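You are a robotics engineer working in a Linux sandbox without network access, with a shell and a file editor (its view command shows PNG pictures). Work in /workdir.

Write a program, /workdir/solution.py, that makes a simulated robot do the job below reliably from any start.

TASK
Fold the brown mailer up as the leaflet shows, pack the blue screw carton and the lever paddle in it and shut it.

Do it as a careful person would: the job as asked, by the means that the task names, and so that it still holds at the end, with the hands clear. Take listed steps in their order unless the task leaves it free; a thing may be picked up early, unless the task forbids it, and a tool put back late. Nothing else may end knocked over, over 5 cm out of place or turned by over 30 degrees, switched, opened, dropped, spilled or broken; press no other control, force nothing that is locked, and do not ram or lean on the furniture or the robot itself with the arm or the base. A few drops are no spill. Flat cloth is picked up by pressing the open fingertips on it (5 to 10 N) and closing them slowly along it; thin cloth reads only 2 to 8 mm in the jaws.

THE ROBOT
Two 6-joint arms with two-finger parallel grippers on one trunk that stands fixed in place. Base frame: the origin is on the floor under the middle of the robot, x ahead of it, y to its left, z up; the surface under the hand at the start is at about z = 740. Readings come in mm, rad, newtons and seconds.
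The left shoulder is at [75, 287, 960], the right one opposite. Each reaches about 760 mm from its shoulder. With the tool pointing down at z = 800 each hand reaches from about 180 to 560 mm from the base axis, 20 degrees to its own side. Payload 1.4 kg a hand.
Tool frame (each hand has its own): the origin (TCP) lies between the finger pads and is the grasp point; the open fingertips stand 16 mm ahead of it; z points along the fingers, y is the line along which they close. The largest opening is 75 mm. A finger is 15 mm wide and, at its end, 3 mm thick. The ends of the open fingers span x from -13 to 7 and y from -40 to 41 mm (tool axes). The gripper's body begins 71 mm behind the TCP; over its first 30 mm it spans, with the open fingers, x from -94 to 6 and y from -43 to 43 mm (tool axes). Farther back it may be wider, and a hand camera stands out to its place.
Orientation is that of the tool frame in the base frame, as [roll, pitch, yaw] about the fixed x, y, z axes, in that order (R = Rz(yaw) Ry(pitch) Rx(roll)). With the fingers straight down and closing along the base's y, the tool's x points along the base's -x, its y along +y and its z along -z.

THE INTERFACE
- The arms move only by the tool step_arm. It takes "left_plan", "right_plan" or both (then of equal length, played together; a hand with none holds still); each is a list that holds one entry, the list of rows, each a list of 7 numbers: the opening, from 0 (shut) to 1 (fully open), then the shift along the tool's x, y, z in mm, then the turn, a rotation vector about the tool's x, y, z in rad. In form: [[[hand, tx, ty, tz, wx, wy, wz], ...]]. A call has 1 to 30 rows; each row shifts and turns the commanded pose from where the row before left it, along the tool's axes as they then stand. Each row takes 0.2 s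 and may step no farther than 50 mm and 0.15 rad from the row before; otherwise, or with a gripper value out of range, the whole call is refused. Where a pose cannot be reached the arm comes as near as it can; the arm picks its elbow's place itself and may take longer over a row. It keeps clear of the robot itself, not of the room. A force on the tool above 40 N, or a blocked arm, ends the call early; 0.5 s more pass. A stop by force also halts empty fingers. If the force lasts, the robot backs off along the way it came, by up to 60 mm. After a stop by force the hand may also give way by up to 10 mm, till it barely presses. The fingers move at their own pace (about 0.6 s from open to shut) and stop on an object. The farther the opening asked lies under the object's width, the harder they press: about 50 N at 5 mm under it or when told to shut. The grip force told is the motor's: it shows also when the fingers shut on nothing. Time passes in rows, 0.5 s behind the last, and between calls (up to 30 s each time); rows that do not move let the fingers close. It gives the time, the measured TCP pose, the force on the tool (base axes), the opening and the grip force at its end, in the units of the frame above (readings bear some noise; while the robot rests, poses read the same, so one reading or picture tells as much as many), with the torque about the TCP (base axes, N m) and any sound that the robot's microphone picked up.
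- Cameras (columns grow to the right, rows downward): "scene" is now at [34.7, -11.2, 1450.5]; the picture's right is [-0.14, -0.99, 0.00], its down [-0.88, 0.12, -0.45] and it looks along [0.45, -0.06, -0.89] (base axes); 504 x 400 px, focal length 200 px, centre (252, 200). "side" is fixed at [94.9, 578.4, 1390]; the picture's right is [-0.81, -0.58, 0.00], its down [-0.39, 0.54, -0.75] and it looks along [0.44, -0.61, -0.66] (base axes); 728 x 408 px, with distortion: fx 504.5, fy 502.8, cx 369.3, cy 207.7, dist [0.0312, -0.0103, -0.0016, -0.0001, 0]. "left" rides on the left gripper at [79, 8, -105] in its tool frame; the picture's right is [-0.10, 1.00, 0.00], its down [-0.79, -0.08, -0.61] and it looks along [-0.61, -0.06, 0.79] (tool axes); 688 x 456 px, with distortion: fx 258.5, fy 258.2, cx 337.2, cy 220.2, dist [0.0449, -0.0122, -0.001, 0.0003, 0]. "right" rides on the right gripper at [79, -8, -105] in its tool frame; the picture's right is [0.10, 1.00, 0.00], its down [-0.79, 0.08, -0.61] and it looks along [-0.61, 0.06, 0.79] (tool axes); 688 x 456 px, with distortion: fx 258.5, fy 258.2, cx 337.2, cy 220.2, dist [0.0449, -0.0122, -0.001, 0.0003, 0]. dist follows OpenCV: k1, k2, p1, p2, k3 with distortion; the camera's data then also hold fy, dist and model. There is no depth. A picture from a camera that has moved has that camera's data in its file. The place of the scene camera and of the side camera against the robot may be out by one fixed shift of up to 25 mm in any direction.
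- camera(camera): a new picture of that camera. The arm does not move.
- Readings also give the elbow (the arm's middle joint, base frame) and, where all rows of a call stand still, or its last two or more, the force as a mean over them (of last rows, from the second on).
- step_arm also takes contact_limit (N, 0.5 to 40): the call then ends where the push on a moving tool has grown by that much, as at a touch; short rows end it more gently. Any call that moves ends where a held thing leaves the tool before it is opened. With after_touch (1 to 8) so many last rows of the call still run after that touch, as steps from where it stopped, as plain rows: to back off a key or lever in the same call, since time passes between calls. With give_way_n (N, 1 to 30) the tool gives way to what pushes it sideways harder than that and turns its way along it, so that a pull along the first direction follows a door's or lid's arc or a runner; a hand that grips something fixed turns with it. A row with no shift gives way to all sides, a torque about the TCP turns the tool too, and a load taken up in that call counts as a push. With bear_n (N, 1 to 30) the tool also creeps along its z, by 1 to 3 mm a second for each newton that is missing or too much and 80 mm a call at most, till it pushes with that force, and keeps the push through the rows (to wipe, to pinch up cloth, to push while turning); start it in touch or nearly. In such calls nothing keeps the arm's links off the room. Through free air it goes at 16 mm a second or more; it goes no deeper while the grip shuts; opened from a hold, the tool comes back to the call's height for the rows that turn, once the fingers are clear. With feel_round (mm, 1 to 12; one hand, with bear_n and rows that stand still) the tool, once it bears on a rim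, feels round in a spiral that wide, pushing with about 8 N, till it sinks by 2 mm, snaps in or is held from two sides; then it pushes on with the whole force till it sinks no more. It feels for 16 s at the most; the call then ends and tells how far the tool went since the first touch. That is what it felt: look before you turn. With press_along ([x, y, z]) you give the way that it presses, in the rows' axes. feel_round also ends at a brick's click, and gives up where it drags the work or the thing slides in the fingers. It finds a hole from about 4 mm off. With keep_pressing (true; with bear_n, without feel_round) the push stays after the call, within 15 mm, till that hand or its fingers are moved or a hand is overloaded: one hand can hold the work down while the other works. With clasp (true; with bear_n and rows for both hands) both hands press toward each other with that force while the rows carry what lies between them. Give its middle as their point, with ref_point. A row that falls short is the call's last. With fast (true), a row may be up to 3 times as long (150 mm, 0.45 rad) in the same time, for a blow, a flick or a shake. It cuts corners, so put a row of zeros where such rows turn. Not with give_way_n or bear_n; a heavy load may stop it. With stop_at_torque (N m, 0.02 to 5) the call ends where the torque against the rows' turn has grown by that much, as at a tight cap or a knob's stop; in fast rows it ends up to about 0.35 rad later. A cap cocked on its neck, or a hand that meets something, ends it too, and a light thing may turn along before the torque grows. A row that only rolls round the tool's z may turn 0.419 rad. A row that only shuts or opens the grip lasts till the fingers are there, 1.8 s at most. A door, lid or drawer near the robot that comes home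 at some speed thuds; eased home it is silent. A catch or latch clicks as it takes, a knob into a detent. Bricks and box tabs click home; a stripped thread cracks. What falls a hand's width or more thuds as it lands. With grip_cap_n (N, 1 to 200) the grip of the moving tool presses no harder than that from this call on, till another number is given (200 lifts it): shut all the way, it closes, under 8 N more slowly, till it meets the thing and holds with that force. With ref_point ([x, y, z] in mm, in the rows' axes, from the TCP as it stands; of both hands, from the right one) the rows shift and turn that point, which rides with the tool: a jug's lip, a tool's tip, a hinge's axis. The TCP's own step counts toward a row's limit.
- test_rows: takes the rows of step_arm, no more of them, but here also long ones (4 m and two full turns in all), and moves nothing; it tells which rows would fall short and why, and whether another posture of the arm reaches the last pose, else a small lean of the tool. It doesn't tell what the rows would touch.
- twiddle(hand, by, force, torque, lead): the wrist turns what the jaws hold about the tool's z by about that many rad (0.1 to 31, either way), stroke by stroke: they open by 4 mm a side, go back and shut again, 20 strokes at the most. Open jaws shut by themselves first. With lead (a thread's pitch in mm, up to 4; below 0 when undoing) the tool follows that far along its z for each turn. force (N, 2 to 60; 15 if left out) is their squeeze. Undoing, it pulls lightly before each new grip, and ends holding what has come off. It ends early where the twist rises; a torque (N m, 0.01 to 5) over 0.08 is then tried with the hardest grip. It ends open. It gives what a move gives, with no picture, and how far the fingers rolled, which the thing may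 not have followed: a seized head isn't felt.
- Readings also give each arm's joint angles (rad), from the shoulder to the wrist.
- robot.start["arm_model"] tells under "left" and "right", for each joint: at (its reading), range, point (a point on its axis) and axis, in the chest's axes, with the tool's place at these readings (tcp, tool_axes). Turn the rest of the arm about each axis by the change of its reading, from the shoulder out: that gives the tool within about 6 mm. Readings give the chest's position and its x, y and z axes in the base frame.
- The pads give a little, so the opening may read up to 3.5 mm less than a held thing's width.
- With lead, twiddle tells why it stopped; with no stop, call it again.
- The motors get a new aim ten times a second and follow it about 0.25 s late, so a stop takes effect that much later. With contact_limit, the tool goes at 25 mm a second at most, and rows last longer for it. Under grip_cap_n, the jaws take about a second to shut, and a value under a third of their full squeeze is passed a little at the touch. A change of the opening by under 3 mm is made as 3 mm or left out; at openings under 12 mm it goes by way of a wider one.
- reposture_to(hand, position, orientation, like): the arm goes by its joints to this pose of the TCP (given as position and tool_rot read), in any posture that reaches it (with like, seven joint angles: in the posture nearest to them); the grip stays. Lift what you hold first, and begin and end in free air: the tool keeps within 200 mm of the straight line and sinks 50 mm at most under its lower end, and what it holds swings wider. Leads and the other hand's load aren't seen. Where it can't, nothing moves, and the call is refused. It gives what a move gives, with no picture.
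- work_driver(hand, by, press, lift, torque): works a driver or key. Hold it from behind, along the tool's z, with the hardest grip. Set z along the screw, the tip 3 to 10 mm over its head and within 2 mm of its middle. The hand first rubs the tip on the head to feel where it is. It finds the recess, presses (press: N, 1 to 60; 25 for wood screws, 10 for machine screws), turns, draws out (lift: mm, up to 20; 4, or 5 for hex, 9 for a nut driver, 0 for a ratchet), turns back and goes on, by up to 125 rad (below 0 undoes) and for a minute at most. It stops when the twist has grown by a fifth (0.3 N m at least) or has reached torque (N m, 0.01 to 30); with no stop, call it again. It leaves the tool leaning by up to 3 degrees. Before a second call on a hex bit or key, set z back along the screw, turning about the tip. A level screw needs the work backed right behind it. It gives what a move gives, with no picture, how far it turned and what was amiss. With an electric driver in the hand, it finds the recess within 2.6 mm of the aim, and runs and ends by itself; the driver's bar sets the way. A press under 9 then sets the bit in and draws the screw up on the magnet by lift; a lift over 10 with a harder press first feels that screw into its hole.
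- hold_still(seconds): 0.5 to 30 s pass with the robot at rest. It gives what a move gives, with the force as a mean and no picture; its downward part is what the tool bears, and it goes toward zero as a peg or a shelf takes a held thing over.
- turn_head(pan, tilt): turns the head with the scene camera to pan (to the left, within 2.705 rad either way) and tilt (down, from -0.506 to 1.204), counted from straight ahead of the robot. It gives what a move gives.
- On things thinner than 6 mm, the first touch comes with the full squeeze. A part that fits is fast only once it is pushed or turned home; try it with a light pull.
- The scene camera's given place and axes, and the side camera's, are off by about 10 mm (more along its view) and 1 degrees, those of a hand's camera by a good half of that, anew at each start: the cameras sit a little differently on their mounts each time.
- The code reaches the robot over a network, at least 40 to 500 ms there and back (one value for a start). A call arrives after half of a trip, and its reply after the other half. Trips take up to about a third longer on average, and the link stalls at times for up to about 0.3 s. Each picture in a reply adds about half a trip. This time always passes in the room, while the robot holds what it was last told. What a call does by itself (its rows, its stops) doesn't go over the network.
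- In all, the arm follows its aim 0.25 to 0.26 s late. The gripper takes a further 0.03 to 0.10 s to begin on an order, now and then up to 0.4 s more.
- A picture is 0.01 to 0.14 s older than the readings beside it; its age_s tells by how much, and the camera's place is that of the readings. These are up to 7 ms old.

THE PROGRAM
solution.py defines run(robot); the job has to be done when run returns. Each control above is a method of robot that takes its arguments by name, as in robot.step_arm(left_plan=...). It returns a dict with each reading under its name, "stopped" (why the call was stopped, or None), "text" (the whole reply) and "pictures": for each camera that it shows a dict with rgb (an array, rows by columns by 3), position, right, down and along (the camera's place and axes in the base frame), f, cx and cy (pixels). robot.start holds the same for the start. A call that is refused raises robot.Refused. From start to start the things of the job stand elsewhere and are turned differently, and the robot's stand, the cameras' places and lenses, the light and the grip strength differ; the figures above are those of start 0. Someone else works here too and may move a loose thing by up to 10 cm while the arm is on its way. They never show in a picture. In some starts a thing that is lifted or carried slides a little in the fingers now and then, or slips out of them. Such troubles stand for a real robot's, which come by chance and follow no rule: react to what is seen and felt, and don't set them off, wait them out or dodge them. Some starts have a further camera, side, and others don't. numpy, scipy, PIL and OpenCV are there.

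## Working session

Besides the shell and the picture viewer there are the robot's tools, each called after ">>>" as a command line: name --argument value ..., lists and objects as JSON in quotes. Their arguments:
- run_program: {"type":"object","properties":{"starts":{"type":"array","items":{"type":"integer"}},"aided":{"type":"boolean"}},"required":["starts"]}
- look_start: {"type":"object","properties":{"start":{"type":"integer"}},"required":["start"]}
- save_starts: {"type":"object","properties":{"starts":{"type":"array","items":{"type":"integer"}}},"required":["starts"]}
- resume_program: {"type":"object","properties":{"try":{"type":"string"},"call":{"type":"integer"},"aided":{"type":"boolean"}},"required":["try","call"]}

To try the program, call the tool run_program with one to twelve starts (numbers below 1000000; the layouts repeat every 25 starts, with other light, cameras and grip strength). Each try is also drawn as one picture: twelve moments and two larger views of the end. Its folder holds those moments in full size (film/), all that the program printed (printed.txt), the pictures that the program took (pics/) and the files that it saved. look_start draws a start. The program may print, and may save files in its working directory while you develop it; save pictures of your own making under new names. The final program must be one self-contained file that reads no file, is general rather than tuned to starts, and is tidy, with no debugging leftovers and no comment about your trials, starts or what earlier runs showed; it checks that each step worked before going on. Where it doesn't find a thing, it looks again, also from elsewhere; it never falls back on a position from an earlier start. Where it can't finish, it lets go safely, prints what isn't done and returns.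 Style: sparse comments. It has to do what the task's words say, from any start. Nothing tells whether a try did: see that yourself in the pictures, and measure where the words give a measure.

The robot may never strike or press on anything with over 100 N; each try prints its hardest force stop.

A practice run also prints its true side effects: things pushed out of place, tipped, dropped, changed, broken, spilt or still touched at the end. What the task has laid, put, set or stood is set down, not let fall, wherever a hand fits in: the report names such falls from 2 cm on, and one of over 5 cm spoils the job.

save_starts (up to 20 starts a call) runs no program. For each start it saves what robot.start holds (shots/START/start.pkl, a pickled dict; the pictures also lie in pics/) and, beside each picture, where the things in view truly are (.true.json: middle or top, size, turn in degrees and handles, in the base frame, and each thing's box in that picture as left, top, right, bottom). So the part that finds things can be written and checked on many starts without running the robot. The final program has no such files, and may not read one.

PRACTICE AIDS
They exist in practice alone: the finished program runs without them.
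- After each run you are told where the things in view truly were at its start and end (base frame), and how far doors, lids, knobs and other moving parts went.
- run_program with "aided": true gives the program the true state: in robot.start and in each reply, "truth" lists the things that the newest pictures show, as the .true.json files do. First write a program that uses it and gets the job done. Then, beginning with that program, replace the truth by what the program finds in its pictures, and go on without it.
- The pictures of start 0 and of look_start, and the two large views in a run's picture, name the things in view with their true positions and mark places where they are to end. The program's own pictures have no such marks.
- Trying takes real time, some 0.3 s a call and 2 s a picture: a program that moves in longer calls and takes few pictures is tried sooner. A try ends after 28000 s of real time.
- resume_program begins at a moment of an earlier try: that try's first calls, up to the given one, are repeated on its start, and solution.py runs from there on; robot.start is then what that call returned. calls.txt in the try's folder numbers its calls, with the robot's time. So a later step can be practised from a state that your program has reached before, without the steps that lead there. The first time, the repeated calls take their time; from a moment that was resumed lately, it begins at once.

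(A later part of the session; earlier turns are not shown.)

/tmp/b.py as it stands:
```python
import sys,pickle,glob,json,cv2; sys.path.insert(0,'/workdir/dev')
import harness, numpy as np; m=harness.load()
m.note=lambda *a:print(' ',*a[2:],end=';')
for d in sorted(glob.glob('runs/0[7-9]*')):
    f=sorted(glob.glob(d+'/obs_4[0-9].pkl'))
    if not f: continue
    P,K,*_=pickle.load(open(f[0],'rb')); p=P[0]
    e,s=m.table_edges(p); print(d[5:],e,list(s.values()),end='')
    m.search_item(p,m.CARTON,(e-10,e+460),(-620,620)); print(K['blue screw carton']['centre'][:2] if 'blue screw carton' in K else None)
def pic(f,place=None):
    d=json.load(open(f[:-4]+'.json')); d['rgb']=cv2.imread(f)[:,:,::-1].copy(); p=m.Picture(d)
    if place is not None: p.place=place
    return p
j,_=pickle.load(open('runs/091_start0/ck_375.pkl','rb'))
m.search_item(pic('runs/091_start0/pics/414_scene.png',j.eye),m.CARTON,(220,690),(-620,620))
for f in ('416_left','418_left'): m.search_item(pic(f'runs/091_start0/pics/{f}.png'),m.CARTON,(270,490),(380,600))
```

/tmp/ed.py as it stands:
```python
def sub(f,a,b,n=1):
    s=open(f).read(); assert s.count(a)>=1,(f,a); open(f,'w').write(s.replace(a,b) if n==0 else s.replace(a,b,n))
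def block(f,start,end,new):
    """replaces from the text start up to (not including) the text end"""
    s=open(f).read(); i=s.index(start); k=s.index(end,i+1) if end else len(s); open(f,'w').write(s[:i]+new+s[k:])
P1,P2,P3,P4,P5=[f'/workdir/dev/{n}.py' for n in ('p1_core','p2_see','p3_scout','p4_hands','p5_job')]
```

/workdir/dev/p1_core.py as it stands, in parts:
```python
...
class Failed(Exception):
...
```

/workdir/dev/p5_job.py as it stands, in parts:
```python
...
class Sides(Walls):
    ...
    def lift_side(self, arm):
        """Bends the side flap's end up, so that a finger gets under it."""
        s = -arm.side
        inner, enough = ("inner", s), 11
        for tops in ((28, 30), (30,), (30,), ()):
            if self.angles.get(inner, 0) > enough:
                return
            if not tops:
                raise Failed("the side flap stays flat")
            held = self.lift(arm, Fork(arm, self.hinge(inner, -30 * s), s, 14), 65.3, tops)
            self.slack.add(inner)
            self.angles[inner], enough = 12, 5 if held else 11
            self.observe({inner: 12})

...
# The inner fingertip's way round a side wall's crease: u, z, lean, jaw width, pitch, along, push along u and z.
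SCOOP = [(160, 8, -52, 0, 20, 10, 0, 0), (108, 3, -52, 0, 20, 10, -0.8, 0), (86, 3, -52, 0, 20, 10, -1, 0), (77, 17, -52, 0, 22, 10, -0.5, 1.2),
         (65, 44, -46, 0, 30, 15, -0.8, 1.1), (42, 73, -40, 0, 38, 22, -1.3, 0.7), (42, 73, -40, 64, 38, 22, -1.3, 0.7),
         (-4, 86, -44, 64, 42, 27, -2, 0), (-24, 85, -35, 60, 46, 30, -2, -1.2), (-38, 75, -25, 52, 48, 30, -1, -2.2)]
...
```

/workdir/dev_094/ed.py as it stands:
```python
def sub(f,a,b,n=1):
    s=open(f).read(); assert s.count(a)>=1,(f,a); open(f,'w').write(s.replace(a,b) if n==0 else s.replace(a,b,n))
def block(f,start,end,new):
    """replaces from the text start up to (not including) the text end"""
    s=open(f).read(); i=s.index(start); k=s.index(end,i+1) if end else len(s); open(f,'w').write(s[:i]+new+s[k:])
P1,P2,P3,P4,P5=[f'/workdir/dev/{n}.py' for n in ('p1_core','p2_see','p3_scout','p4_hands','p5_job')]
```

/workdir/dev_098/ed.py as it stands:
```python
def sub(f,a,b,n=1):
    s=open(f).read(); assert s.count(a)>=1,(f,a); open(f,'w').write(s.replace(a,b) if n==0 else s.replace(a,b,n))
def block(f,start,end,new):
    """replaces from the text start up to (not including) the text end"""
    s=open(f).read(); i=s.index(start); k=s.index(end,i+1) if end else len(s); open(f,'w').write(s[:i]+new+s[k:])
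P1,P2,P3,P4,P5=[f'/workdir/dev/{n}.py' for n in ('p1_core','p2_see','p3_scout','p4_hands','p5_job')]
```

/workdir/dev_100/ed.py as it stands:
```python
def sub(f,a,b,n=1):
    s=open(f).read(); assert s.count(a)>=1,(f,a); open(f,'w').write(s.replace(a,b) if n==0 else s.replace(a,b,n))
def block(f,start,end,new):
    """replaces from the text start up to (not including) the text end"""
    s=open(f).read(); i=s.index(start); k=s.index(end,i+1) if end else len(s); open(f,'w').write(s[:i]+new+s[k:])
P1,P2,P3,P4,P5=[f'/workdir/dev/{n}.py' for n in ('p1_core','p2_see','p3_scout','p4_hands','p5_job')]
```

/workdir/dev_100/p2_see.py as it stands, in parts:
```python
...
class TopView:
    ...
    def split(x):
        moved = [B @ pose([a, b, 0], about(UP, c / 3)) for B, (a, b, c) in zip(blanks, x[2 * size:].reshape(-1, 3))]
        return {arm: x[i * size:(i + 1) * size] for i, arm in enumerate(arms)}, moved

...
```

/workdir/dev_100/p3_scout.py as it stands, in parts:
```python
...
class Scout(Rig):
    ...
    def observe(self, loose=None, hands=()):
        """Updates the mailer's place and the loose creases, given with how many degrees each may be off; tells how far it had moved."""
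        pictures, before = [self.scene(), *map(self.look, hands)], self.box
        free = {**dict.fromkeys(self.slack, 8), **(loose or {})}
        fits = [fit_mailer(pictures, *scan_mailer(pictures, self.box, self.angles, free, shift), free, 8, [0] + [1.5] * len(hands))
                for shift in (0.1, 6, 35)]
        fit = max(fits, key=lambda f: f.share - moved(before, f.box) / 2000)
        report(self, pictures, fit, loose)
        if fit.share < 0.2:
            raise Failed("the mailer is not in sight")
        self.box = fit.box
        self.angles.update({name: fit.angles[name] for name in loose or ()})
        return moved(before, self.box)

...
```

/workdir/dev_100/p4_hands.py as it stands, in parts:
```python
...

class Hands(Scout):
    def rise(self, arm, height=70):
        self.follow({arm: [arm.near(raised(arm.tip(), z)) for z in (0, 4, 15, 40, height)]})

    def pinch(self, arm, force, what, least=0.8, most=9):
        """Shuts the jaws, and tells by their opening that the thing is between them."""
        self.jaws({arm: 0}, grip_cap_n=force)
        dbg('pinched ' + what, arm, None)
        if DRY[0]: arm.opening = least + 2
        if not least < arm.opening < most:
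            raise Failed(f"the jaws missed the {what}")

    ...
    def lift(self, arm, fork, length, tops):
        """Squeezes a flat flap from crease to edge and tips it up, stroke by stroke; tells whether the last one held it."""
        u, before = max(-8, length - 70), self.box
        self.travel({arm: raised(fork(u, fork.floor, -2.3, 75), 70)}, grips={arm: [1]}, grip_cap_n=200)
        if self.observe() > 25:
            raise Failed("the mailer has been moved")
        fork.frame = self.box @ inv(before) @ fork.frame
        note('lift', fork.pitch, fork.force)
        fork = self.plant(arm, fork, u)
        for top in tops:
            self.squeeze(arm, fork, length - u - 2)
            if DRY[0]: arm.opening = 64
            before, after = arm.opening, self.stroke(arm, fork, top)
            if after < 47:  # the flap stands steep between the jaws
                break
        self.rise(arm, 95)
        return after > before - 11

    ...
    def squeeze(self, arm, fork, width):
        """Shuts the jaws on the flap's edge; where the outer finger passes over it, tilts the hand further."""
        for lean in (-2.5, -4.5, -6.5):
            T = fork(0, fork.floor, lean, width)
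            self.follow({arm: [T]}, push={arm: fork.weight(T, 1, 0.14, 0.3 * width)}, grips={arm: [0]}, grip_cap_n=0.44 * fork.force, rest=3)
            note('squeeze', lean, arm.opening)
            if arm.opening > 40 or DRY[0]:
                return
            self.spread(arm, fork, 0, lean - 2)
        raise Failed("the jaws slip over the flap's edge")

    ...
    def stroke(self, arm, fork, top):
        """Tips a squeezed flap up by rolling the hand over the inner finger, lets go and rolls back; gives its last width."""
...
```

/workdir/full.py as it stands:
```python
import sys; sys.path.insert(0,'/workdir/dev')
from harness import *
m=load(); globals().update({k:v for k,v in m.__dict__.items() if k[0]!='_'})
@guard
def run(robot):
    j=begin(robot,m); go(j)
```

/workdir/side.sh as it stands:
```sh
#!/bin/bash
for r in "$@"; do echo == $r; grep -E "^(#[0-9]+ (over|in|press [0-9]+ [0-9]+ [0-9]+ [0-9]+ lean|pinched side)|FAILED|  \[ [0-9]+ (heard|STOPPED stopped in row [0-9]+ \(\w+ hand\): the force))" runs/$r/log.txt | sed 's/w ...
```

>>> resume_program --try "100_start18" --call 355 --aided true

```text
start 18: the program ran to its end; ended at 772 s after 30 calls; force stops 1, the hardest at 42 N; side effects: none; picture: runs/103_start18/film.png
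truly, at the start (base frame, mm): brown mailer middle [464.0, 69.0, 741.0], turned -78.0 degrees; blue screw carton middle [563.0, 434.0, 750.0], turned 68.0 degrees; brown mailer inside top [468.0, 70.0, 743.0], turned -78.0 degrees; lever paddle middle [475.0, -302.0, 748.0], turned -13.0 degrees; brown mailer left front ear middle [355.0, 164.0, 741.0], turned to -0.0 degrees (shut 90.0, open 0.0); brown mailer left wall top middle [431.0, 228.0, 741.0], turned to 0.0 degrees (shut 90.0, open 0.0); brown mailer left outer wall middle [438.0, 193.0, 741.0], turned to -0.0 degrees (shut 90.0, open 0.0); brown mailer left inner wall middle [424.0, 262.0, 741.0], turned to 0.0 degrees (shut 90.0, open 0.0); brown mailer front wall middle [377.0, 51.0, 741.0], turned to 0.0 degrees (shut 90.0, open 0.0); brown mailer left back ear middle [527.0, 200.0, 741.0], turned to 0.0 degrees (shut 90.0, open 0.0); brown mailer back wall middle [551.0, 87.0, 741.0], turned to -0.0 degrees (shut 90.0, open 0.0); brown mailer right front ear middle [401.0, -61.0, 741.0], turned to -0.0 degrees (shut 90.0, open 0.0); brown mailer left lid wing middle [615.0, 209.0, 741.0], turned to 0.0 degrees (shut 90.0, open 0.0); brown mailer right outer wall middle [489.0, -54.0, 741.0], turned to -0.0 degrees (shut 90.0, open 0.0); brown mailer lid middle [637.0, 105.0, 741.0], turned to -0.0 degrees (shut 90.0, open 0.0); brown mailer right back ear middle [573.0, -26.0, 741.0], turned to 0.0 degrees (shut 90.0, open 0.0)
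truly, at the end (base frame, mm): brown mailer middle [386.0, 2.0, 741.0], turned -91.0 degrees; blue screw carton middle [563.0, 434.0, 750.0], turned 68.0 degrees; brown mailer inside top [390.0, 1.0, 743.0], turned -91.0 degrees; lever paddle middle [384.0, -454.0, 748.0], turned 0.0 degrees; brown mailer right lid wing middle [463.0, -106.0, 857.0], turned to 0.1 degrees (shut 90.0, open 0.0); brown mailer right wall top middle [384.0, -89.0, 807.0], turned to 86.0 degrees (shut 90.0, open 0.0); brown mailer left wall top middle [387.0, 92.0, 807.0], turned to 89.8 degrees (shut 90.0, open 0.0); brown mailer left lid wing middle [467.0, 106.0, 857.0], turned to 0.1 degrees (shut 90.0, open 0.0); brown mailer left front ear middle [355.0, 92.0, 773.0], turned to 89.5 degrees (shut 90.0, open 0.0); brown mailer right outer wall middle [384.0, -92.0, 774.0], turned to 89.6 degrees (shut 90.0, open 0.0); brown mailer left outer wall middle [387.0, 95.0, 774.0], turned to 89.6 degrees (shut 90.0, open 0.0); brown mailer right inner wall middle [384.0, -85.0, 775.0], turned to 93.4 degrees (shut 90.0, open 0.0); brown mailer left inner wall middle [387.0, 88.0, 775.0], turned to 89.6 degrees (shut 90.0, open 0.0); brown mailer right back ear middle [416.0, -89.0, 773.0], turned to 89.5 degrees (shut 90.0, open 0.0); brown mailer left back ear middle [419.0, 91.0, 773.0], turned to 89.5 degrees (shut 90.0, open 0.0)
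truly, parts that move: brown mailer left front ear turns from 90 (shut) to 0 (open) degrees: -0 at the start, -0 to 94.6 on the way, 89.5 at the end; brown mailer left wall top turns from 90 (shut) to 0 (open) degrees: 0 at the start, -0.4 to 99.2 on the way, 89.8 at the end; brown mailer left outer wall turns from 90 (shut) to 0 (open) degrees: -0 at the start, -0.3 to 90.6 on the way, 89.6 at the end; brown mailer left inner wall turns from 90 (shut) to 0 (open) degrees: 0 at the start, 0 to 110.9 on the way, 89.6 at the end; brown mailer front wall turns from 90 (shut) to 0 (open) degrees: 0 at the start, 0 to 89.1 on the way, 89.1 at the end; brown mailer left back ear turns from 90 (shut) to 0 (open) degrees: 0 at the start, 0 to 94.7 on the way, 89.5 at the end; brown mailer back wall turns from 90 (shut) to 0 (open) degrees: -0 at the start, -0 to 89.8 on the way, 89.1 at the end; brown mailer right front ear turns from 90 (shut) to 0 (open) degrees: -0 at the start, -0 to -0 on the way, -0 at the end
```

>>> resume_program --try "100_start19" --call 84 --aided true

```text
start 19: the program ran to its end; ended at 323 s after 54 calls; force stops 0; side effects: none; picture: runs/104_start19/film.png
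truly, at the start (base frame, mm): brown mailer middle [338.0, -75.0, 741.0], turned -67.0 degrees; blue screw carton middle [257.0, 211.0, 750.0], turned -113.0 degrees; brown mailer inside top [342.0, -73.0, 743.0], turned -67.0 degrees; lever paddle middle [513.0, -335.0, 748.0], turned -167.0 degrees; brown mailer left wall top middle [274.0, 74.0, 741.0], turned to 0.0 degrees (shut 90.0, open 0.0); brown mailer left inner wall middle [260.0, 106.0, 741.0], turned to 0.0 degrees (shut 90.0, open 0.0); brown mailer left back ear middle [373.0, 66.0, 741.0], turned to 0.0 degrees (shut 90.0, open 0.0); brown mailer left outer wall middle [288.0, 41.0, 741.0], turned to -0.0 degrees (shut 90.0, open 0.0); brown mailer left lid wing middle [458.0, 93.0, 741.0], turned to 0.0 degrees (shut 90.0, open 0.0); brown mailer left front ear middle [212.0, -4.0, 741.0], turned to -0.0 degrees (shut 90.0, open 0.0); brown mailer back wall middle [420.0, -39.0, 741.0], turned to -0.0 degrees (shut 90.0, open 0.0); brown mailer lid middle [500.0, -4.0, 741.0], turned to -0.0 degrees (shut 90.0, open 0.0); brown mailer front wall middle [257.0, -110.0, 741.0], turned to 0.0 degrees (shut 90.0, open 0.0); brown mailer tuck flap middle [577.0, 29.0, 741.0], turned to -0.0 degrees (shut 90.0, open 0.0); brown mailer right back ear middle [464.0, -145.0, 741.0], turned to 0.0 degrees (shut 90.0, open 0.0); brown mailer right outer wall middle [388.0, -190.0, 741.0], turned to -0.0 degrees (shut 90.0, open 0.0)
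truly, at the end (base frame, mm): brown mailer middle [317.0, -7.0, 742.0], turned -51.0 degrees; blue screw carton middle [374.0, 457.0, 750.0], turned 0.0 degrees; brown mailer inside top [321.0, -5.0, 743.0], turned -51.0 degrees; lever paddle middle [513.0, -335.0, 748.0], turned -167.0 degrees; brown mailer left lid wing middle [387.0, 186.0, 742.0], turned to 0.0 degrees (shut 90.0, open 0.0); brown mailer right front ear middle [322.0, -152.0, 742.0], turned to 0.0 degrees (shut 90.0, open 0.0); brown mailer left inner wall middle [193.0, 145.0, 742.0], turned to 0.0 degrees (shut 90.0, open 0.0); brown mailer left back ear middle [313.0, 137.0, 742.0], turned to 0.0 degrees (shut 90.0, open 0.0); brown mailer left wall top middle [215.0, 118.0, 742.0], turned to 0.0 degrees (shut 90.0, open 0.0); brown mailer right inner wall middle [442.0, -160.0, 742.0], turned to 0.0 degrees (shut 90.0, open 0.0); brown mailer right wall top middle [420.0, -133.0, 742.0], turned to 0.0 degrees (shut 90.0, open 0.0); brown mailer left outer wall middle [238.0, 90.0, 742.0], turned to -0.0 degrees (shut 90.0, open 0.0); brown mailer right outer wall middle [397.0, -105.0, 742.0], turned to -0.0 degrees (shut 90.0, open 0.0)
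truly, parts that move: brown mailer left wall top turns from 90 (shut) to 0 (open) degrees: 0 at the start, 0 to 0 on the way, 0 at the end; brown mailer left inner wall turns from 90 (shut) to 0 (open) degrees: 0 at the start, 0 to 0 on the way, 0 at the end; brown mailer left back ear turns from 90 (shut) to 0 (open) degrees: 0 at the start, 0 to 0 on the way, 0 at the end; brown mailer left outer wall turns from 90 (shut) to 0 (open) degrees: -0 at the start, -0 to -0 on the way, -0 at the end; brown mailer left lid wing turns from 90 (shut) to 0 (open) degrees: 0 at the start, 0 to 0 on the way, 0 at the end; brown mailer left front ear turns from 90 (shut) to 0 (open) degrees: -0 at the start, -0 to -0 on the way, 0 at the end; brown mailer back wall turns from 90 (shut) to 0 (open) degrees: -0 at the start, -0 to -0 on the way, -0 at the end; brown mailer lid turns from 90 (shut) to 0 (open) degrees: -0 at the start, -0 to -0 on the way, -0 at the end
```

```bash
cd /workdir; N=70 ./side.sh 101_start18 102_start16 103_start18 | cut -c1-150; python b.py 104_19 1-4 200
```

```text
== 101_start18
#312 pinched side wall | box -4 -0 0 | back=90 front=88 Lbe=69 Lfe=73 lid=-23 Rbe=90 Rfe=90 Rinner=93 Router=90 Rrim=88 | tip 86 5 32 o
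FAILED roll the left side the side flap stays flat
#370 pinched side wall | box -4 -0 0 |  | tip 85 3 30 off -4 3 -0 F -0 -2 -4 o9 g25
#408 over  Lbe=64 | tip -18 -19 59 off -3 11 -5 F -9 -17 -13 o51 g0
#409 in  Lbe=46 | tip -11 -20 11 off 6 13 -14 F -7 -10 -13 o52 g1
#415 pinched side wall  Lbe=69 Lfe=85 | tip -88 31 24 off 2 -0 4 F -5 -2 5 o0 g40
FAILED roll the left side the jaws missed the side wall
#425 pinched side wall | box -5 -0 0 |  | tip 86 3 30 off -4 3 -0 F -0 -2 -4 o9 g25
#432 over  back=87 Lbe=90 Lfe=90 Linner=35 Louter=90 Lrim=51 | tip -16 -26 62 off -2 4 -2 F -11 -13 -12 o52 g1
#433 in  Lrim=99 | tip -19 -28 21 off -2 5 -4 F -8 -10 -14 o50 g0
#439 pinched side wall | box 1 1 -1 tilt 2 | Lbe=89 Lfe=89 Linner=91 Lrim=79 | tip -84 30 28 off 6 -1 7 F -3 1 1 o16 g52
#444 pinched side wall  front=87 Linner=110 Lrim=70 | tip -87 27 17 off 3 -4 -3 F 10 12 -8 o8 g52
  [ 445 heard : click, click ]
== 102_start16
#294 pinched side wall  back=88 front=88 Lbe=70 Lfe=80 lid=-21 Rbe=90 Rfe=90 Rinner=91 Router=90 Rrim=90 | tip 89 -2 27 off -0 -2 -3 F 
#316 over  Lbe=90 Lfe=90 Linner=46 Louter=90 Lrim=34 | tip -21 -35 72 off -6 -5 8 F -9 -4 -6 o52 g1
#317 in  Lrim=90 | tip -21 -34 27 off -5 -1 2 F -6 -3 -8 o49 g0
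#327 pinched side wall  back=86 Linner=111 Lrim=69 | tip -88 32 27 off 2 1 2 F -8 -6 7 o8 g57
  [ 329 heard : click, click ]
== 103_start18
#358 pinched side wall | box -3 0 -0 | back=88 front=88 Lbe=88 Lfe=85 Linner=48 Louter=51 lid=-24 Rbe=90 Rinner=93 Router=90 Rrim=87 tu
#366 over  Lfe=88 Louter=78 Lrim=61 | tip -13 -21 53 off 1 9 -11 F -6 -7 -6 o52 g0
#367 in  Lbe=89 Linner=66 Louter=86 Lrim=73 | tip -21 -27 19 off -4 6 -6 F -4 -5 -10 o49 g0
#377 pinched side wall  Lbe=90 Lfe=90 Linner=111 Lrim=69 | tip -88 33 23 off 2 2 3 F -8 -7 8 o8 g52
  [ 378 heard : click, click ]
== move the mailer within reach call 84 t 174.7
shove right [144.  86.   0.] [ 489.  -185.8  740. ] [507.2 -14.7 740. ] [ 0.3  0.1 -0.9] -> [341.8  13. ] 49.7
#86 obs err [-0.  0.] 0.0 moved [-0.1 -0.1] 0.0 share 88  | 
#90 shoved | box -66 8 15 |  | tip 48 135 1 off 40 -36 4 F -12 23 -16 o0 g41
#93 obs err [ 1.3 -0. ] -0.0 moved [  2.  -26.3] -10.2 share 77  | 
END 1.0@196
== lift the front wall call 93 t 196.2
#95 obs err [1.7 1.4] 0.7 moved [0.4 1.4] 0.8 share 11  | 
FAILED lift the front wall the mailer is not in sight
#102 obs err [ 1.2 -0.1] -0.1 moved [-0.1 -0.1] -0.0 share 77 front:1/-0 | 
== lift the front wall call 102 t 221.1
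#104 obs err [2.3 0.8] -0.4 moved [1.1 0.9] -0.4 share 11  | 
FAILED lift the front wall the mailer is not in sight
#111 obs err [ 1.2 -0.2] -0.1 moved [-0. -0.] 0.0 share 77 front:2/-0 | 
== lift the front wall call 111 t 246.3
#113 obs err [1.  1.3] 0.9 moved [-0.2  1.5] 0.9 share 10  | 
FAILED lift the front wall the mailer is not in sight
#120 obs err [ 1.2 -0.2] -0.1 moved [0. 0.] -0.0 share 77 front:2/-0 | 
== lift the front wall call 120 t 271.4
#122 obs err [2.3 0.7] -0.5 moved [1.1 0.8] -0.4 share 11  | 
FAILED lift the front wall the mailer is not in sight
#129 obs err [ 1.2 -0.2] -0.1 moved [-0.  0.] -0.0 share 78 front:1/-0 | 
== lift the front wall call 129 t 297.2
#131 obs err [0.9 1.2] 0.8 moved [-0.3  1.4] 0.9 share 8  | 
FAILED lift the front wall the mailer is not in sight
#138 obs err [ 1.2 -0.1] -0.1 moved [-0.   0.1] -0.0 share 78 front:1/-0 | 
", line 71, in run
    try: f(robot)
         ~^^^^^^^
  File "solution.py", line 6, in run
    T={630.1: ((100, 309, 'start18'), 11.0, 11.0), 583.9: ((100, 291, 'start16'), 11.0, 11.0), 714.2: ((100, 355, 'start18'), 11.0, 11.0), 174.3: ((100, 84, 'start19'), 1.0, 4.0)}; ck,lo,hi=T[min(T,ke
                                                                                                                                                                                                        
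  File "/workdir/dev/harness.py", line 119, in go
    note('STEP',k); j.ensure(*step)
                    ~~~~~~~~^^^^^^^
  File "/workdir/dev/p5_job.py", line 816, in ensure
    raise Failed(f"could not {what}")
prog.Failed: could not lift the front wall

== end call 138 t 322.0
```

```bash
cd /workdir && python b.py 101_18 11-11 170 | head -90; python b.py 102_16 11-11 150; python b.py 103_18 11-11 150
```

```text
== roll the left side call 309 t 630.3
#312 pinched side wall | box -4 -0 0 | back=90 front=88 Lbe=69 Lfe=73 lid=-23 Rbe=90 Rfe=90 Rinner=93 Router=90 Rrim=88 | tip 86 5 32 off -4 5 2 F -2 -0 -5 o9 g29
#313 slid | box -3 -3 -0 |  | tip 87 4 33 off -3 4 3 F -5 2 -6 o9 g29
#317 obs err [0.  0.9] 0.8 moved [-3.5 -2.2] 0.5 share 56  | 
#319 obs err [0.5 0.7] 0.6 moved [ 0.5 -0.2] -0.2 share 76  | 
squeeze -2.5 67.2
#326 stroke | box -0 -1 -1 |  | tip 20 -2 17 off -10 -2 -2 F -15 -10 -28 o54 g0
squeeze -2.5 66.1
#329 stroke | box -0 -1 -1 |  | tip 20 -2 18 off -9 -2 -1 F -11 -8 -27 o54 g0
#332 obs err [0.4 0.7] 0.7 moved [-0.1  0. ] 0.2 share 78 Linner:-1/0 | Lfe=80
#334 obs err [0.3 0.6] 0.7 moved [-0.  -0.1] -0.1 share 77  | 
squeeze -2.5 67.2
#343 stroke | box -0 -1 -1 |  | tip 17 -2 18 off -12 -2 -2 F -12 -9 -28 o52 g0
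#346 obs err [0.3 0.7] 0.7 moved [-0.   0.1] 0.1 share 78 Linner:-1/0 | Lfe=81
#348 obs err [0.2 0.6] 0.6 moved [-0.1 -0.1] -0.1 share 76  | 
squeeze -2.5 66.8
#357 stroke | box -0 -1 -1 |  | tip 17 -3 18 off -12 -3 -1 F -10 -9 -28 o52 g0
#360 obs err [0.3 0.7] 0.7 moved [0.1 0.2] 0.1 share 77 Linner:-0/0 | 
FAILED roll the left side the side flap stays flat
#367 obs err [0.3 0.4] 0.8 moved [ 0.  -0.3] 0.0 share 97 Lfe:82/82 tuck flap:23/21 Linner:-0/0 Lbe:75/69 lid:-23/-23 | tuck flap=21
== roll the left side call 367 t 726.1
#370 pinched side wall | box -4 -0 0 |  | tip 85 3 30 off -4 3 -0 F -0 -2 -4 o9 g25
#374 obs err [0.3 0.3] -0.2 moved [-4.1 -0. ] 0.0 share 81  | 
#376 obs err [0.3 0.5] -0.1 moved [0.1 0.2] 0.1 share 77  | 
squeeze -2.5 69.3
#385 stroke | box -0 -1 0 |  | tip 20 -2 17 off -10 -2 -2 F -12 -9 -29 o55 g0
squeeze -2.5 64.8
#388 stroke | box -0 -1 0 | Linner=2 | tip 19 -1 17 off -9 -1 -2 F -13 -10 -29 o50 g0
#391 obs err [0.1 0.5] -0.1 moved [-0.2 -0. ] 0.0 share 79 Linner:1/2 | 
#393 obs err [0.1 0.6] -0.1 moved [-0.   0.1] 0.0 share 78  | 
squeeze -2.5 67.5
#402 stroke | box -0 -1 0 | Linner=35 | tip 25 -1 20 off -4 -1 0 F -16 -11 -30 o63 g10
#405 obs err [-0.   0.6] -0.0 moved [-0.1  0. ] 0.1 share 79 Linner:8/10 | Linner=10
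#408 over | box 0 0 -1 | Lbe=64 | tip -18 -19 59 off -3 11 -5 F -9 -17 -13 o51 g0
#409 in | box 0 1 -1 | Lbe=46 | tip -11 -20 11 off 6 13 -14 F -7 -10 -13 o52 g1
#410 press 12 3 0 -21 lean -21 | box 0 1 -1 |  | tip -11 -23 13 off 2 -1 0 F -4 -2 -21 o51 g0
#411 press 18 8 0 -18 lean -18 | box 0 1 -1 | front=90 Lbe=44 Lfe=91 | tip -12 -22 11 off -1 -0 3 F -12 -3 -9 o52 g0
#412 press 20 12 0 -15 lean -18 | box 1 0 -1 | Lbe=46 Lfe=127 | tip -20 -23 9 off -9 -1 2 F -18 -8 -27 o50 g4
#413 press 20 12 0 -14 lean -16 | box 1 0 -1 | Lbe=52 Lfe=150 | tip -28 -26 7 off -9 -3 1 F -14 -5 -23 o49 g0
#415 pinched side wall | box 1 0 -1 | Lbe=69 Lfe=85 | tip -88 31 24 off 2 -0 4 F -5 -2 5 o0 g40
FAILED roll the left side the jaws missed the side wall
#422 obs err [0.4 0.1] 0.7 moved [1.4 0.5] -0.3 share 97 Lrim:-8/0 Lfe:82/85 tuck flap:22/21 Linner:22/10 Lbe:76/69 lid:-22/-23 Louter:-2/-0 | Rrim=86
== roll the left side call 422 t 828.0
#425 pinched side wall | box -5 -0 0 |  | tip 86 3 30 off -4 3 -0 F -0 -2 -4 o9 g25
#429 obs err [0.2 0.1] -0.1 moved [-5.2  0. ] 0.2 share 81  | 
#432 over | box 1 1 -1 | back=87 Lbe=90 Lfe=90 Linner=35 Louter=90 Lrim=51 | tip -16 -26 62 off -2 4 -2 F -11 -13 -12 o52 g1
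#433 in | box 1 1 -1 | Lrim=99 | tip -19 -28 21 off -2 5 -4 F -8 -10 -14 o50 g0
#434 press 12 3 0 -21 lean -21 | box 1 1 -1 | Lbe=92 Linner=39 | tip -17 -26 18 off 1 3 -2 F -6 -2 -25 o50 g1
#435 press 18 8 0 -18 lean -18 | box 1 1 -1 | Lfe=92 | tip -16 -25 17 off 0 1 3 F -19 -14 -32 o50 g2
#436 press 20 12 0 -15 lean -15 | box 1 1 -1 | Lbe=94 Linner=42 | tip -14 -25 17 off 2 -1 5 F -24 -16 -34 o51 g5
#437 press 20 12 0 -14 lean -15 | box 1 1 -1 |  | tip -14 -25 16 off 1 -1 4 F -26 -15 -34 o51 g6
#439 pinched side wall | box 1 1 -1 tilt 2 | Lbe=89 Lfe=89 Linner=91 Lrim=79 | tip -84 30 28 off 6 -1 7 F -3 1 1 o16 g52
#440 press 8 0 0 None lean -3 | box 1 1 -1 | Linner=93 Lrim=77 | tip -7 -29 20 off 2 1 -5 F -3 -6 -16 o17 g5
#441 press 16 2 2 None lean -3 | box 1 1 -1 |  | tip -5 -30 13 off 2 -0 -4 F -3 -5 -23 o18 g4
#442 press 23 5 3 None lean -3 | box 1 1 -1 |  | tip -2 -25 8 off 3 4 -3 F -6 -8 -36 o18 g3
#444 pinched side wall | box 1 1 -1 | front=87 Linner=110 Lrim=70 | tip -87 27 17 off 3 -4 -3 F 10 12 -8 o8 g52
  [ 445 heard : click, click ]
#445 press 8 0 0 None lean -0 | box 1 1 -1 | front=88 Linner=99 Lrim=82 | tip -5 -26 12 off 1 1 -1 F -6 -8 -19 o9 g4
#446 press 23 5 3 None lean 1 | box 1 1 -1 | Linner=90 Lrim=90 | tip 1 -22 6 off 6 4 -4 F -5 -5 -35 o9 g4
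#452 obs err [0.9 0.1] 0.7 moved [1.7 1. ] -0.2 share 96 lid:-24/-23 tuck flap:23/21 | back=89
END 11@888 90 89 90 85
== end call 452 t 887.8

== roll the left side call 291 t 584.1
#294 pinched side wall | box -0 -0 1 | back=88 front=88 Lbe=70 Lfe=80 lid=-21 Rbe=90 Rfe=90 Rinner=91 Router=90 Rrim=90 | tip 89 -2 27 off -0 -2 -3 F 
#295 slid | box -0 -3 1 |  | tip 90 -4 27 off 0 -4 -3 F -1 0 -6 o9 g26
#299 obs err [-0.7  1.3] -0.3 moved [-0.9 -2. ] 0.4 share 54  | 
#301 obs err [0.1 1. ] -0.5 moved [ 0.8 -0.3] -0.2 share 74  | 
squeeze -2.5 68.2
#307 stroke | box -0 -1 1 | Linner=29 Lrim=3 | tip 27 -3 19 off -3 -3 1 F -14 -6 -27 o67 g9
squeeze -2.5 67.9
#310 stroke | box -0 -1 1 | Linner=42 | tip 27 -3 20 off -3 -3 0 F -16 -8 -26 o63 g8
#313 obs err [0.3 1.1] -0.4 moved [0.2 0.1] 0.1 share 76 Linner:14/16 | Linner=16
#316 over | box 1 1 -1 | Lbe=90 Lfe=90 Linner=46 Louter=90 Lrim=34 | tip -21 -35 72 off -6 -5 8 F -9 -4 -6 o52 g1
#317 in | box 1 1 -1 | Lrim=90 | tip -21 -34 27 off -5 -1 2 F -6 -3 -8 o49 g0
#318 press 12 3 0 -21 lean -22 | box 1 1 -1 | Linner=44 Lrim=93 | tip -22 -30 21 off -2 5 -3 F -11 -6 -15 o49 g0
#319 press 18 8 0 -18 lean -20 | box 1 1 -1 | Linner=38 Lrim=99 | tip -23 -30 20 off -4 2 1 F -17 -7 -23 o49 g2
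#320 press 20 12 0 -15 lean -17 | box 1 1 -1 | Linner=42 | tip -23 -30 20 off -2 1 2 F -23 -7 -27 o49 g4
#321 press 20 12 0 -14 lean -15 | box 1 1 -1 |  | tip -22 -31 20 off 1 -0 3 F -26 -8 -27 o50 g6
  [ 322 STOP row 12 (left hand): HELD; the comma forces before [-8.9, 21.5, 29.1] [0.2, -0.3, 18.5] after [-0.8, 0.1, -0.7] [-1.5, 0.1, 0.9] ]
#327 pinched side wall | box 1 1 -1 | back=86 Linner=111 Lrim=69 | tip -88 32 27 off 2 1 2 F -8 -6 7 o8 g57
#328 press 8 0 0 None lean -2 | box 1 1 -1 | Linner=102 Lrim=79 | tip -5 -30 22 off 0 2 -1 F -0 -3 -13 o9 g6
  [ 329 heard : click, click ]
#329 press 16 2 2 None lean -2 | box 1 1 -1 | back=89 Linner=99 Lrim=82 | tip -6 -28 14 off -1 2 -5 F 4 1 -15 o10 g4
#330 press 23 5 3 None lean -3 | box 1 1 -1 | Linner=91 Lrim=89 | tip -5 -26 11 off 1 2 -1 F 1 -1 -29 o9 g4
#336 obs err [1.1 0.8] -0.4 moved [1.8 1.7] -1.1 share 97 lid:-21/-20 tuck flap:21/0 | 
END 11@666 89 90 90 88
== end call 336 t 665.8

== roll the left side call 355 t 714.4
#358 pinched side wall | box -3 0 -0 | back=88 front=88 Lbe=88 Lfe=85 Linner=48 Louter=51 lid=-24 Rbe=90 Rinner=93 Router=90 Rrim=87 tuck flap=21 | ti
#359 slid | box 1 -2 -0 tilt 1 |  | tip 90 -3 29 off 1 -3 -1 F -2 0 -6 o9 g33
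#363 obs err [0.7 0.5] -0.3 moved [ 0.3 -1.6] -0.5 share 81  | 
#366 over | box -1 -0 0 | Lfe=88 Louter=78 Lrim=61 | tip -13 -21 53 off 1 9 -11 F -6 -7 -6 o52 g0
#367 in | box 0 -0 -1 | Lbe=89 Linner=66 Louter=86 Lrim=73 | tip -21 -27 19 off -4 6 -6 F -4 -5 -10 o49 g0
#368 press 12 3 0 -21 lean -21 | box 0 -0 -1 | Linner=55 Louter=88 Lrim=81 | tip -20 -28 20 off -0 1 2 F -3 1 -24 o49 g0
#369 press 18 8 0 -18 lean -18 | box 0 -0 -1 | Lfe=90 Linner=48 Louter=90 Lrim=93 | tip -21 -27 18 off -2 1 1 F -14 -10 -27 o49 g0
#370 press 20 12 0 -15 lean -14 | box 0 -0 -1 | Lbe=95 Lfe=95 Lrim=97 | tip -19 -26 16 off 2 1 1 F -20 -12 -29 o50 g4
#371 press 20 12 0 -14 lean -13 | box 0 -0 -1 |  | tip -19 -25 14 off 2 0 2 F -21 -11 -31 o50 g5
  [ 372 STOP row 10 (left hand): HELD; the comma forces before [-7.2, 20.5, 32.4] [1.6, -0.8, 18.2] after [0.5, -0.8, 0.1] [-0.7, -0.4, 1.2] ]
#377 pinched side wall | box 0 1 -1 | Lbe=90 Lfe=90 Linner=111 Lrim=69 | tip -88 33 23 off 2 2 3 F -8 -7 8 o8 g52
  [ 378 heard : click, click ]
#378 press 8 0 0 None lean -1 | box 0 1 -1 | Linner=100 Lrim=81 | tip -4 -33 14 off 2 0 -5 F 3 0 -10 o9 g5
#379 press 23 5 3 None lean 0 | box 0 1 -1 | Linner=90 Lrim=90 | tip 2 -29 6 off 6 4 -5 F -2 -3 -30 o9 g4
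#385 obs err [ 1.2 -0. ] 0.3 moved [1.5 0.5] -0.5 share 98 lid:-24/-23 tuck flap:23/21 | 
END 11@772 90 90 90 86
== end call 385 t 771.9
```

```bash
cd /workdir && python b.py 100_18 11-11 170 | head -12; sed -n 60,215p dev/p2_see.py
```

```text
== roll the left side call 309 t 630.1
#312 pinched side wall | box -5 -0 -1 | front=88 | tip 86 5 32 off -3 5 2 F -0 -3 -6 o9 g30
#313 slid | box -2 -4 -0 |  | tip 88 3 32 off -2 3 2 F -6 3 -6 o9 g30
#317 obs err [-0.1  0.2] 0.6 moved [-2.6 -3.8] 0.3 share 57  | 
#319 obs err [0.2 0.2] 0.6 moved [ 0.3 -0.1] -0.0 share 76  | 
squeeze -2.5 67.9
#328 stroke | box -0 -0 -1 | Linner=28 Lrim=3 | tip 24 -1 20 off -6 -1 2 F -15 -11 -29 o66 g8
squeeze -2.5 65.8
#331 stroke | box -0 -0 -1 | Linner=41 | tip 25 -1 21 off -4 -1 2 F -11 -6 -29 o63 g10
#334 obs err [-0.2  0.2] 0.6 moved [-0.4  0. ] 0.0 share 78 Linner:12/15 | Linner=15
#337 over | box 0 -0 -1 | back=87 Lbe=90 Lfe=90 Linner=49 Louter=90 Lrim=35 | tip -16 -28 66 off -4 2 0 F -11 -13 -9 o50 g1
#338 in | box 0 -0 -1 | Linner=56 Lrim=98 | tip -6 -19 8 off 10 14 -15 F -4 -3 -12 o50 g1
    return [name, *lineage(PANELS[name][0])] if name else []


def edge_samples():
    """Points in mid card along all outlines: their panel, place and direction."""
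    rows = []
    for k, shape in enumerate(OUTLINES):
        for a, b in zip(shape, np.roll(shape, -1, 0)):
            count = int(np.linalg.norm(b - a) / 5)
            rows += [(k, a + (b - a) * (i + 0.5) / count, unit(b - a)) for i in range(count)]
    return map(np.array, zip(*rows))


def flat_map():
    """Which panel lies at each half millimetre of the flat blank."""
    labels = np.full((1200, 1200), 255, np.uint8)
    for k, shape in enumerate(OUTLINES):
        cv2.fillPoly(labels, [np.round((shape[:, :2] + 300) * 32).astype(np.int32)], k, shift=4)
    return labels


NAMES = list(PANELS)
OUTLINES = [np.array([(x, y, CARD / 2) for x, y in PANELS[name][3]]) for name in NAMES]
OWNER, EDGE_POINTS, EDGE_WAYS = edge_samples()
FLAT_MAP = flat_map()


def placed(box, angles):
    return box @ np.array(list(folded(angles).values()))


def first_hit(places, eye, rays):
    """How many of its own lengths each ray goes before it meets card."""
    depth = np.full(len(rays), np.inf)
    for k, T in enumerate(places):
        origin, way = apply(inv(T), eye), rays @ T[:3, :3]
        for z in (0, CARD):
            s = (z - origin[2]) / np.where(np.abs(way[:, 2]) < 1e-6, 1e-6, way[:, 2])
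            x, y = np.clip((origin[:2] + s[:, None] * way[:, :2] + 300) * 2 + 0.5, 0, 1199).astype(int).T
            depth = np.where((s > 0) & (FLAT_MAP[y, x] == k), np.minimum(depth, s), depth)
    return depth


def silhouette(places, eye):
    """The mailer's outline as seen from eye: points, their outward directions and their panels."""
    R, owner = np.tile(places[OWNER, :3, :3], (2, 1, 1)), np.tile(OWNER, 2)
    points = np.einsum("nij,nj->ni", R, np.tile(EDGE_POINTS, (2, 1))) + places[owner, :3, 3]
    out = unit(np.cross(points - eye, np.einsum("nij,nj->ni", R, np.r_[EDGE_WAYS, -EDGE_WAYS])))
    points += R[:, :, 2] * np.sign((R[:, :, 2] * out).sum(1, keepdims=True)) * CARD / 2
    for step in (0.9, 6):
        free = np.isinf(first_hit(places, eye, points + step * out - eye))
        points, out, owner = points[free], out[free], owner[free]
    return points, out, owner


# ---------------------------------------------------------------- finding things

def find_edges(picture, camera, points, out, reach):
    """How many mm further out the step from card to background lies; where none shows, nan."""
    uv = picture.project(points, camera)
    across = picture.project(points + out, camera) - uv
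    scale = np.linalg.norm(across, axis=1) + 1e-6
    span = np.clip(np.ceil(reach * np.median(scale)), 2, 40)
    steps = np.arange(-span - 3, span + 3.1, 0.5)
    light, red, tone = (picture.sample(c, uv[:, None] + unit(across)[:, None] * steps[:, None]) for c in picture.channels())
    drop = np.nan_to_num(red[:, 4:-8] - red[:, 8:-4])
    fits = (tone[:, :-12] > -0.22) & (tone[:, 12:] < -0.36) & (light[:, 12:] > 0.72 * light[:, :-12])
    score = np.where(fits, drop, 0)
    rows, best = np.arange(len(uv)), np.clip(score.argmax(1), 1, score.shape[1] - 2)
    a, b, c = (drop[rows, best + k] for k in (-1, 0, 1))
    offset = steps[6:-6][best] + 0.5 * np.clip(0.5 * (a - c) / np.minimum(a - 2 * b + c, -1e-3), -1, 1)
    good = (score[rows, best] > 6) & ((points - camera[:3, 3]) @ camera[:3, 2] > 30)
    return np.where(good, offset / scale, np.nan), scale


Fit = namedtuple("Fit", "box angles cameras covariance share")


def fit_mailer(pictures, box, angles, loose, shift, wobble, reaches=(20, 12, 8, 5, 4, 4)):
    """Fits the mailer's outline to the pictures.

    loose, shift and wobble tell how far some creases (degrees), the mailer (mm) and each camera (mm) may be off.
    """
    count = 3 + len(loose)
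    spread = np.r_[shift, shift, shift / 2, list(loose.values()), np.kron(wobble, [1, 1, 1, 3, 3, 3])] + 1e-3
    moves = np.array([[crease in lineage(name) for crease in loose] for name in NAMES], float)
    x = np.zeros(len(spread))

    def state():
        return (box @ pose([x[0], x[1], 0], about(UP, x[2])), {**angles, **{n: angles.get(n, 0) + d for n, d in zip(loose, x[3:])}},
                [p.place @ nudge(d) for p, d in zip(pictures, x[count:].reshape(-1, 6))])

    for reach in reaches:
        B, bent, cameras = state()
        places = placed(B, bent)
        hinges = [places[NAMES.index(name)] @ CREASES[name][0] for name in loose]
        rows, offsets, noise = [], [], []
        for i, (picture, camera) in enumerate(zip(pictures, cameras)):
            points, out, owner = silhouette(places, camera[:3, 3])
            offset, scale = find_edges(picture, camera, points, out, reach)
            J = np.zeros((len(points), len(x)))
            J[:, :2] = out @ box[:3, :2]
            J[:, 2] = np.radians(np.cross(points - B[:3, 3], out)[:, 2])
            for k, H in enumerate(hinges):
                J[:, 3 + k] = np.radians(np.cross(points - H[:3, 3], out) @ -H[:3, 1]) * moves[owner, k]
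            J[:, count + 6 * i:][:, :6] = -np.c_[out @ camera[:3, :3], np.cross(points - camera[:3, 3], out) @ camera[:3, :3] / 1000]
            rows.append(J), offsets.append(offset), noise.append(np.hypot(0.5, 0.25 / scale))
        found = np.isfinite(np.concatenate(offsets))
        J, offset, noise = (np.concatenate(v)[found] for v in (rows, offsets, noise))
        step = np.zeros(len(x))
        for slack in (1, 0.5, 0.25, 0.25):
            weight = 0.25 / (noise ** 2 + (reach / 16) ** 2) / (1 + ((offset - J @ step) / (noise + reach * slack)) ** 2) ** 2
            covariance = np.linalg.inv(J.T @ (J * weight[:, None]) + np.diag(spread ** -2.0))
            step = covariance @ (J.T @ (weight * offset) - x / spread ** 2)
        x += step
    return Fit(*state(), covariance, (np.abs(offset - J @ step) < 2.5 * noise).sum() / len(found))


def overlap(pictures, box, angles):
    """How much card, less how much table, the mailer would cover in the pictures (cm²)."""
    corners = [apply(T, shape) for T, shape in zip(placed(box, angles), OUTLINES)]
    ends, total = np.cumsum([len(c) for c in corners])[:-1], 0
    for picture in pictures:
        kinds, zoom = picture.kinds()
        mask = np.zeros(kinds.shape, np.uint8)
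        pixels = np.clip((picture.project(np.concatenate(corners)) + 0.5) * zoom - 0.5, -2000, 2000)
        for shape in np.split(np.round(pixels * 16).astype(np.int32), ends):
            cv2.fillPoly(mask, [shape], 1, shift=4)
        total += kinds[mask > 0].sum() * (np.linalg.norm(picture.place[:3, 3] - box[:3, 3]) / picture.focal[0] / zoom) ** 2 / 100
    return total


def scan_mailer(pictures, box, angles, loose, shift):
    """A coarse search, one number at a time, for where the mailer's shape covers the most card."""
    spread = np.array([shift, shift, shift / 2, *loose.values()], float)

    def state(x):
        return box @ pose([x[0], x[1], 0], about(UP, x[2])), {**angles, **{n: angles.get(n, 0) + d for n, d in zip(loose, x[3:])}}

    x = np.zeros(len(spread))
    for width in (3, 2, 1):
        for k in np.argsort(-spread, kind="stable")[:(spread >= 4).sum()]:
            tries = [x + d * spread[k] * np.eye(len(x))[k] for d in np.linspace(-width, width, 15)]
            x = max(tries, key=lambda t: overlap(pictures, *state(t)) - ((t / spread) ** 2).sum())
    return state(x)


class TopView:
    """A picture laid out on a level plane; what it does not show, or what the gripper may hide, is nan."""

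    def __init__(self, picture, z, x, y, size):
        self.size = size
        X, Y = np.meshgrid(np.arange(*x, size), np.arange(*y, size), indexing="ij")
        self.points = np.stack([X, Y, np.full(X.shape, z)], -1)
        uv = picture.project(self.points)
        if picture.arm:
```

```bash
cd /workdir && cat > /tmp/s.py <<'E'
import glob,re
for d in sorted(glob.glob('/workdir/runs/*')):
    n=int(d.split('/')[-1][:3])
    if n<85: continue
    try: L=open(d+'/log.txt').read().split('\n')
    except: continue
    out={}; k=None; sq=[]
    for l in L:
        if l.startswith('STEP'): k=l.split()[1]
        if l.startswith('squeeze'): sq.append(l.split()[1:])
        m=re.match(r'#\d+ stroke.* o(\d+) g(\d+)',l)
        if m:
            o=int(m[1]); w=float(sq[-1][1]); out.setdefault(k,[]).append(('' if len(sq)==1 else f'({len(sq)})')+f'{w:.0f}'+('' if o>w-11 else 'X')); sq=[]
    if out: print(d.split('/')[-1],' | '.join(f"{k}: "+' '.join(v) for k,v in out.items()))
E
python /tmp/s.py
```

```text
085_start3 None: 69 68 69 67
086_start17 2: 70 67 58X | 4: 68 64 | 10: 69 67
086_start5 2: 74 70 62 63X 59X | 4: 65 62 | 10: 63X 66X
087_start17 None: 69 68
088_start17 None: 68 68
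089_start17 None: 69 67
090_start17 10: 69 68 | 11: 69 68
091_start0 2: 69 66 57 62X 63X | 4: 67 63 | 10: 69 70 | 11: 68 67
091_start1 2: 69 66 56 63X 63X | 4: 67 62 | 10: 68 69 | 11: 50X
091_start2 2: 70 67 56X | 4: 66 56 | 10: 68 68 | 11: 68 67
091_start4 2: 69 66 56X | 4: 67 61 | 10: 69 69 | 11: 68 68
094_start10 2: 70 66 59X | 4: 67 60 | 10: 69 68 | 11: 69 67
094_start11 2: 69 63 57X | 4: 66X 55 | 10: 68X 64 67 62 | 11: 69 68
094_start6 2: 69 67 58 60X 53X | 4: 70X 68 | 10: 71 68 | 11: 68 67
094_start7 2: 70 62 57 55X 50X 57X 57X 57X 54X 51X
094_start8 2: 70 66 47X | 4: 66 60 | 10: 71 69 | 11: 66 64 66 69X
094_start9 2: 71 69 60X | 4: 66 64 | 10: 70 69 | 11: 69 70
095_start10 2: 69X 68X 64X 72X 71X 71X 63X 70X 70X 59X 72X 72X 61X 72X 73X
095_start11 2: 69 65 56X | 4: 69 59 | 10: 69 64 | 11: 70 69
095_start12 2: 70 67 57X | 4: 69 64 | 10: 72 71 | 11: 68 68
095_start3 2: 73 69 54X | 4: 68 62 | 10: 70 68 | 11: 70 68
095_start7 2: 70 63 58 | 4: 68 61 | 10: 71 68 | 11: 68 67
095_start8 2: 70 65 55X | 4: 65 57 | 10: 71 70 | 11: 68 66
097_start10 2: 70 67 60X | 4: 67 61 | 10: 69 67
097_start13 2: 69 67 57X | 4: 66 63 | 10: 70 71 | 11: 71 70
097_start14 2: 68 66 55 50X | 4: 67 63 | 10: 69 68 | 11: 68 67
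097_start3 2: 70 68 58X | 4: 67 63 | 10: 69 68 | 11: 69 68
097_start7 2: 70 68X 67 58 | 4: 68 61 | 10: 71 71 | 11: 69 68
098_start10 None: 69 67
099_start10 10: 68 64 | 11: 71 70
100_start15 2: 71 67 51X | 4: 68 55 | 10: 69 67 | 11: 69 67
100_start16 2: 72 69 57X | 4: 67 60 | 10: 68 66 | 11: 68 67
100_start17 2: 70 68 55X | 4: 68 65 | 10: 69 70 | 11: 68 69
100_start18 2: 69 66 58 52X | 4: 67 63 | 10: 68 70 | 11: 68 66
100_start19 2: 71 68 59X
100_start20 2: 70 66 52X | 4: 68 63 | 10: 71 68 | 11: 68 67
101_start18 11: 67X 66X 67X 67X 69X 65X 68
102_start16 11: 68 68
```

```bash
cd /workdir/dev && cat > /tmp/e.py <<'E'
from ed import *
sub(P3,'''        if fit.share < 0.2:
            raise Failed("the mailer is not in sight")
''','''        if fit.share < 0.2:
            if min(gap(arm.goal, self.box)[0] for arm in self.arms) < 300:  # an arm hides it
                return 0
            raise Failed("the mailer is not in sight")
''')
sub(P4,'''class Hands(Scout):
''','''class Hands(Scout):
    slips = 0  # strokes in a row that have lost a flat flap

''')
sub(P4,'''            if after < 47:  # the flap''','''            self.slips = (self.slips + 1) * (after < before - 11 and before > 63)
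            if after < 47:  # the flap''')
sub(P4,"for lean in (-2.5, -4.5, -6.5):","for lean in np.array([-2.5, -4.5, -6.5]) - 1.7 * (self.slips % 3):")
sub(P5,"12, 5 if held else 11","12, 9 if held else 11")
sub(P5,"SCOOP = [(160, 8, -52, 0, 20, 10, 0, 0), (108, 3, -52, 0, 20, 10, -0.8, 0), (86, 3, -52, 0, 20, 10, -1, 0), (77, 17, -52, 0, 22, 10, -0.5, 1.2),\n         (65,",
 "SCOOP = [(160, 8, -52, 0, 20, 10, 0, 0), (148, 3, -52, 0, 20, 10, -0.3, -0.6), (124, 3, -52, 0, 20, 10, -0.8, -0.6),\n         (108, 3, -52, 0, 20, 10, -0.8, 0), (86, 3, -52, 0, 20, 10, -1, 0), (77, 17, -52, 0, 22, 10, -0.5, 1.2),\n         (65,")
E
python /tmp/e.py; cd ..; python dry.py -q 0 | tail -3; cp full.py solution.py
```

```text
layout 0 edge 242.0 [409.0, -14.0] 30.0
   front lift left 1 8 25 (32, 42, 40, 38)
```

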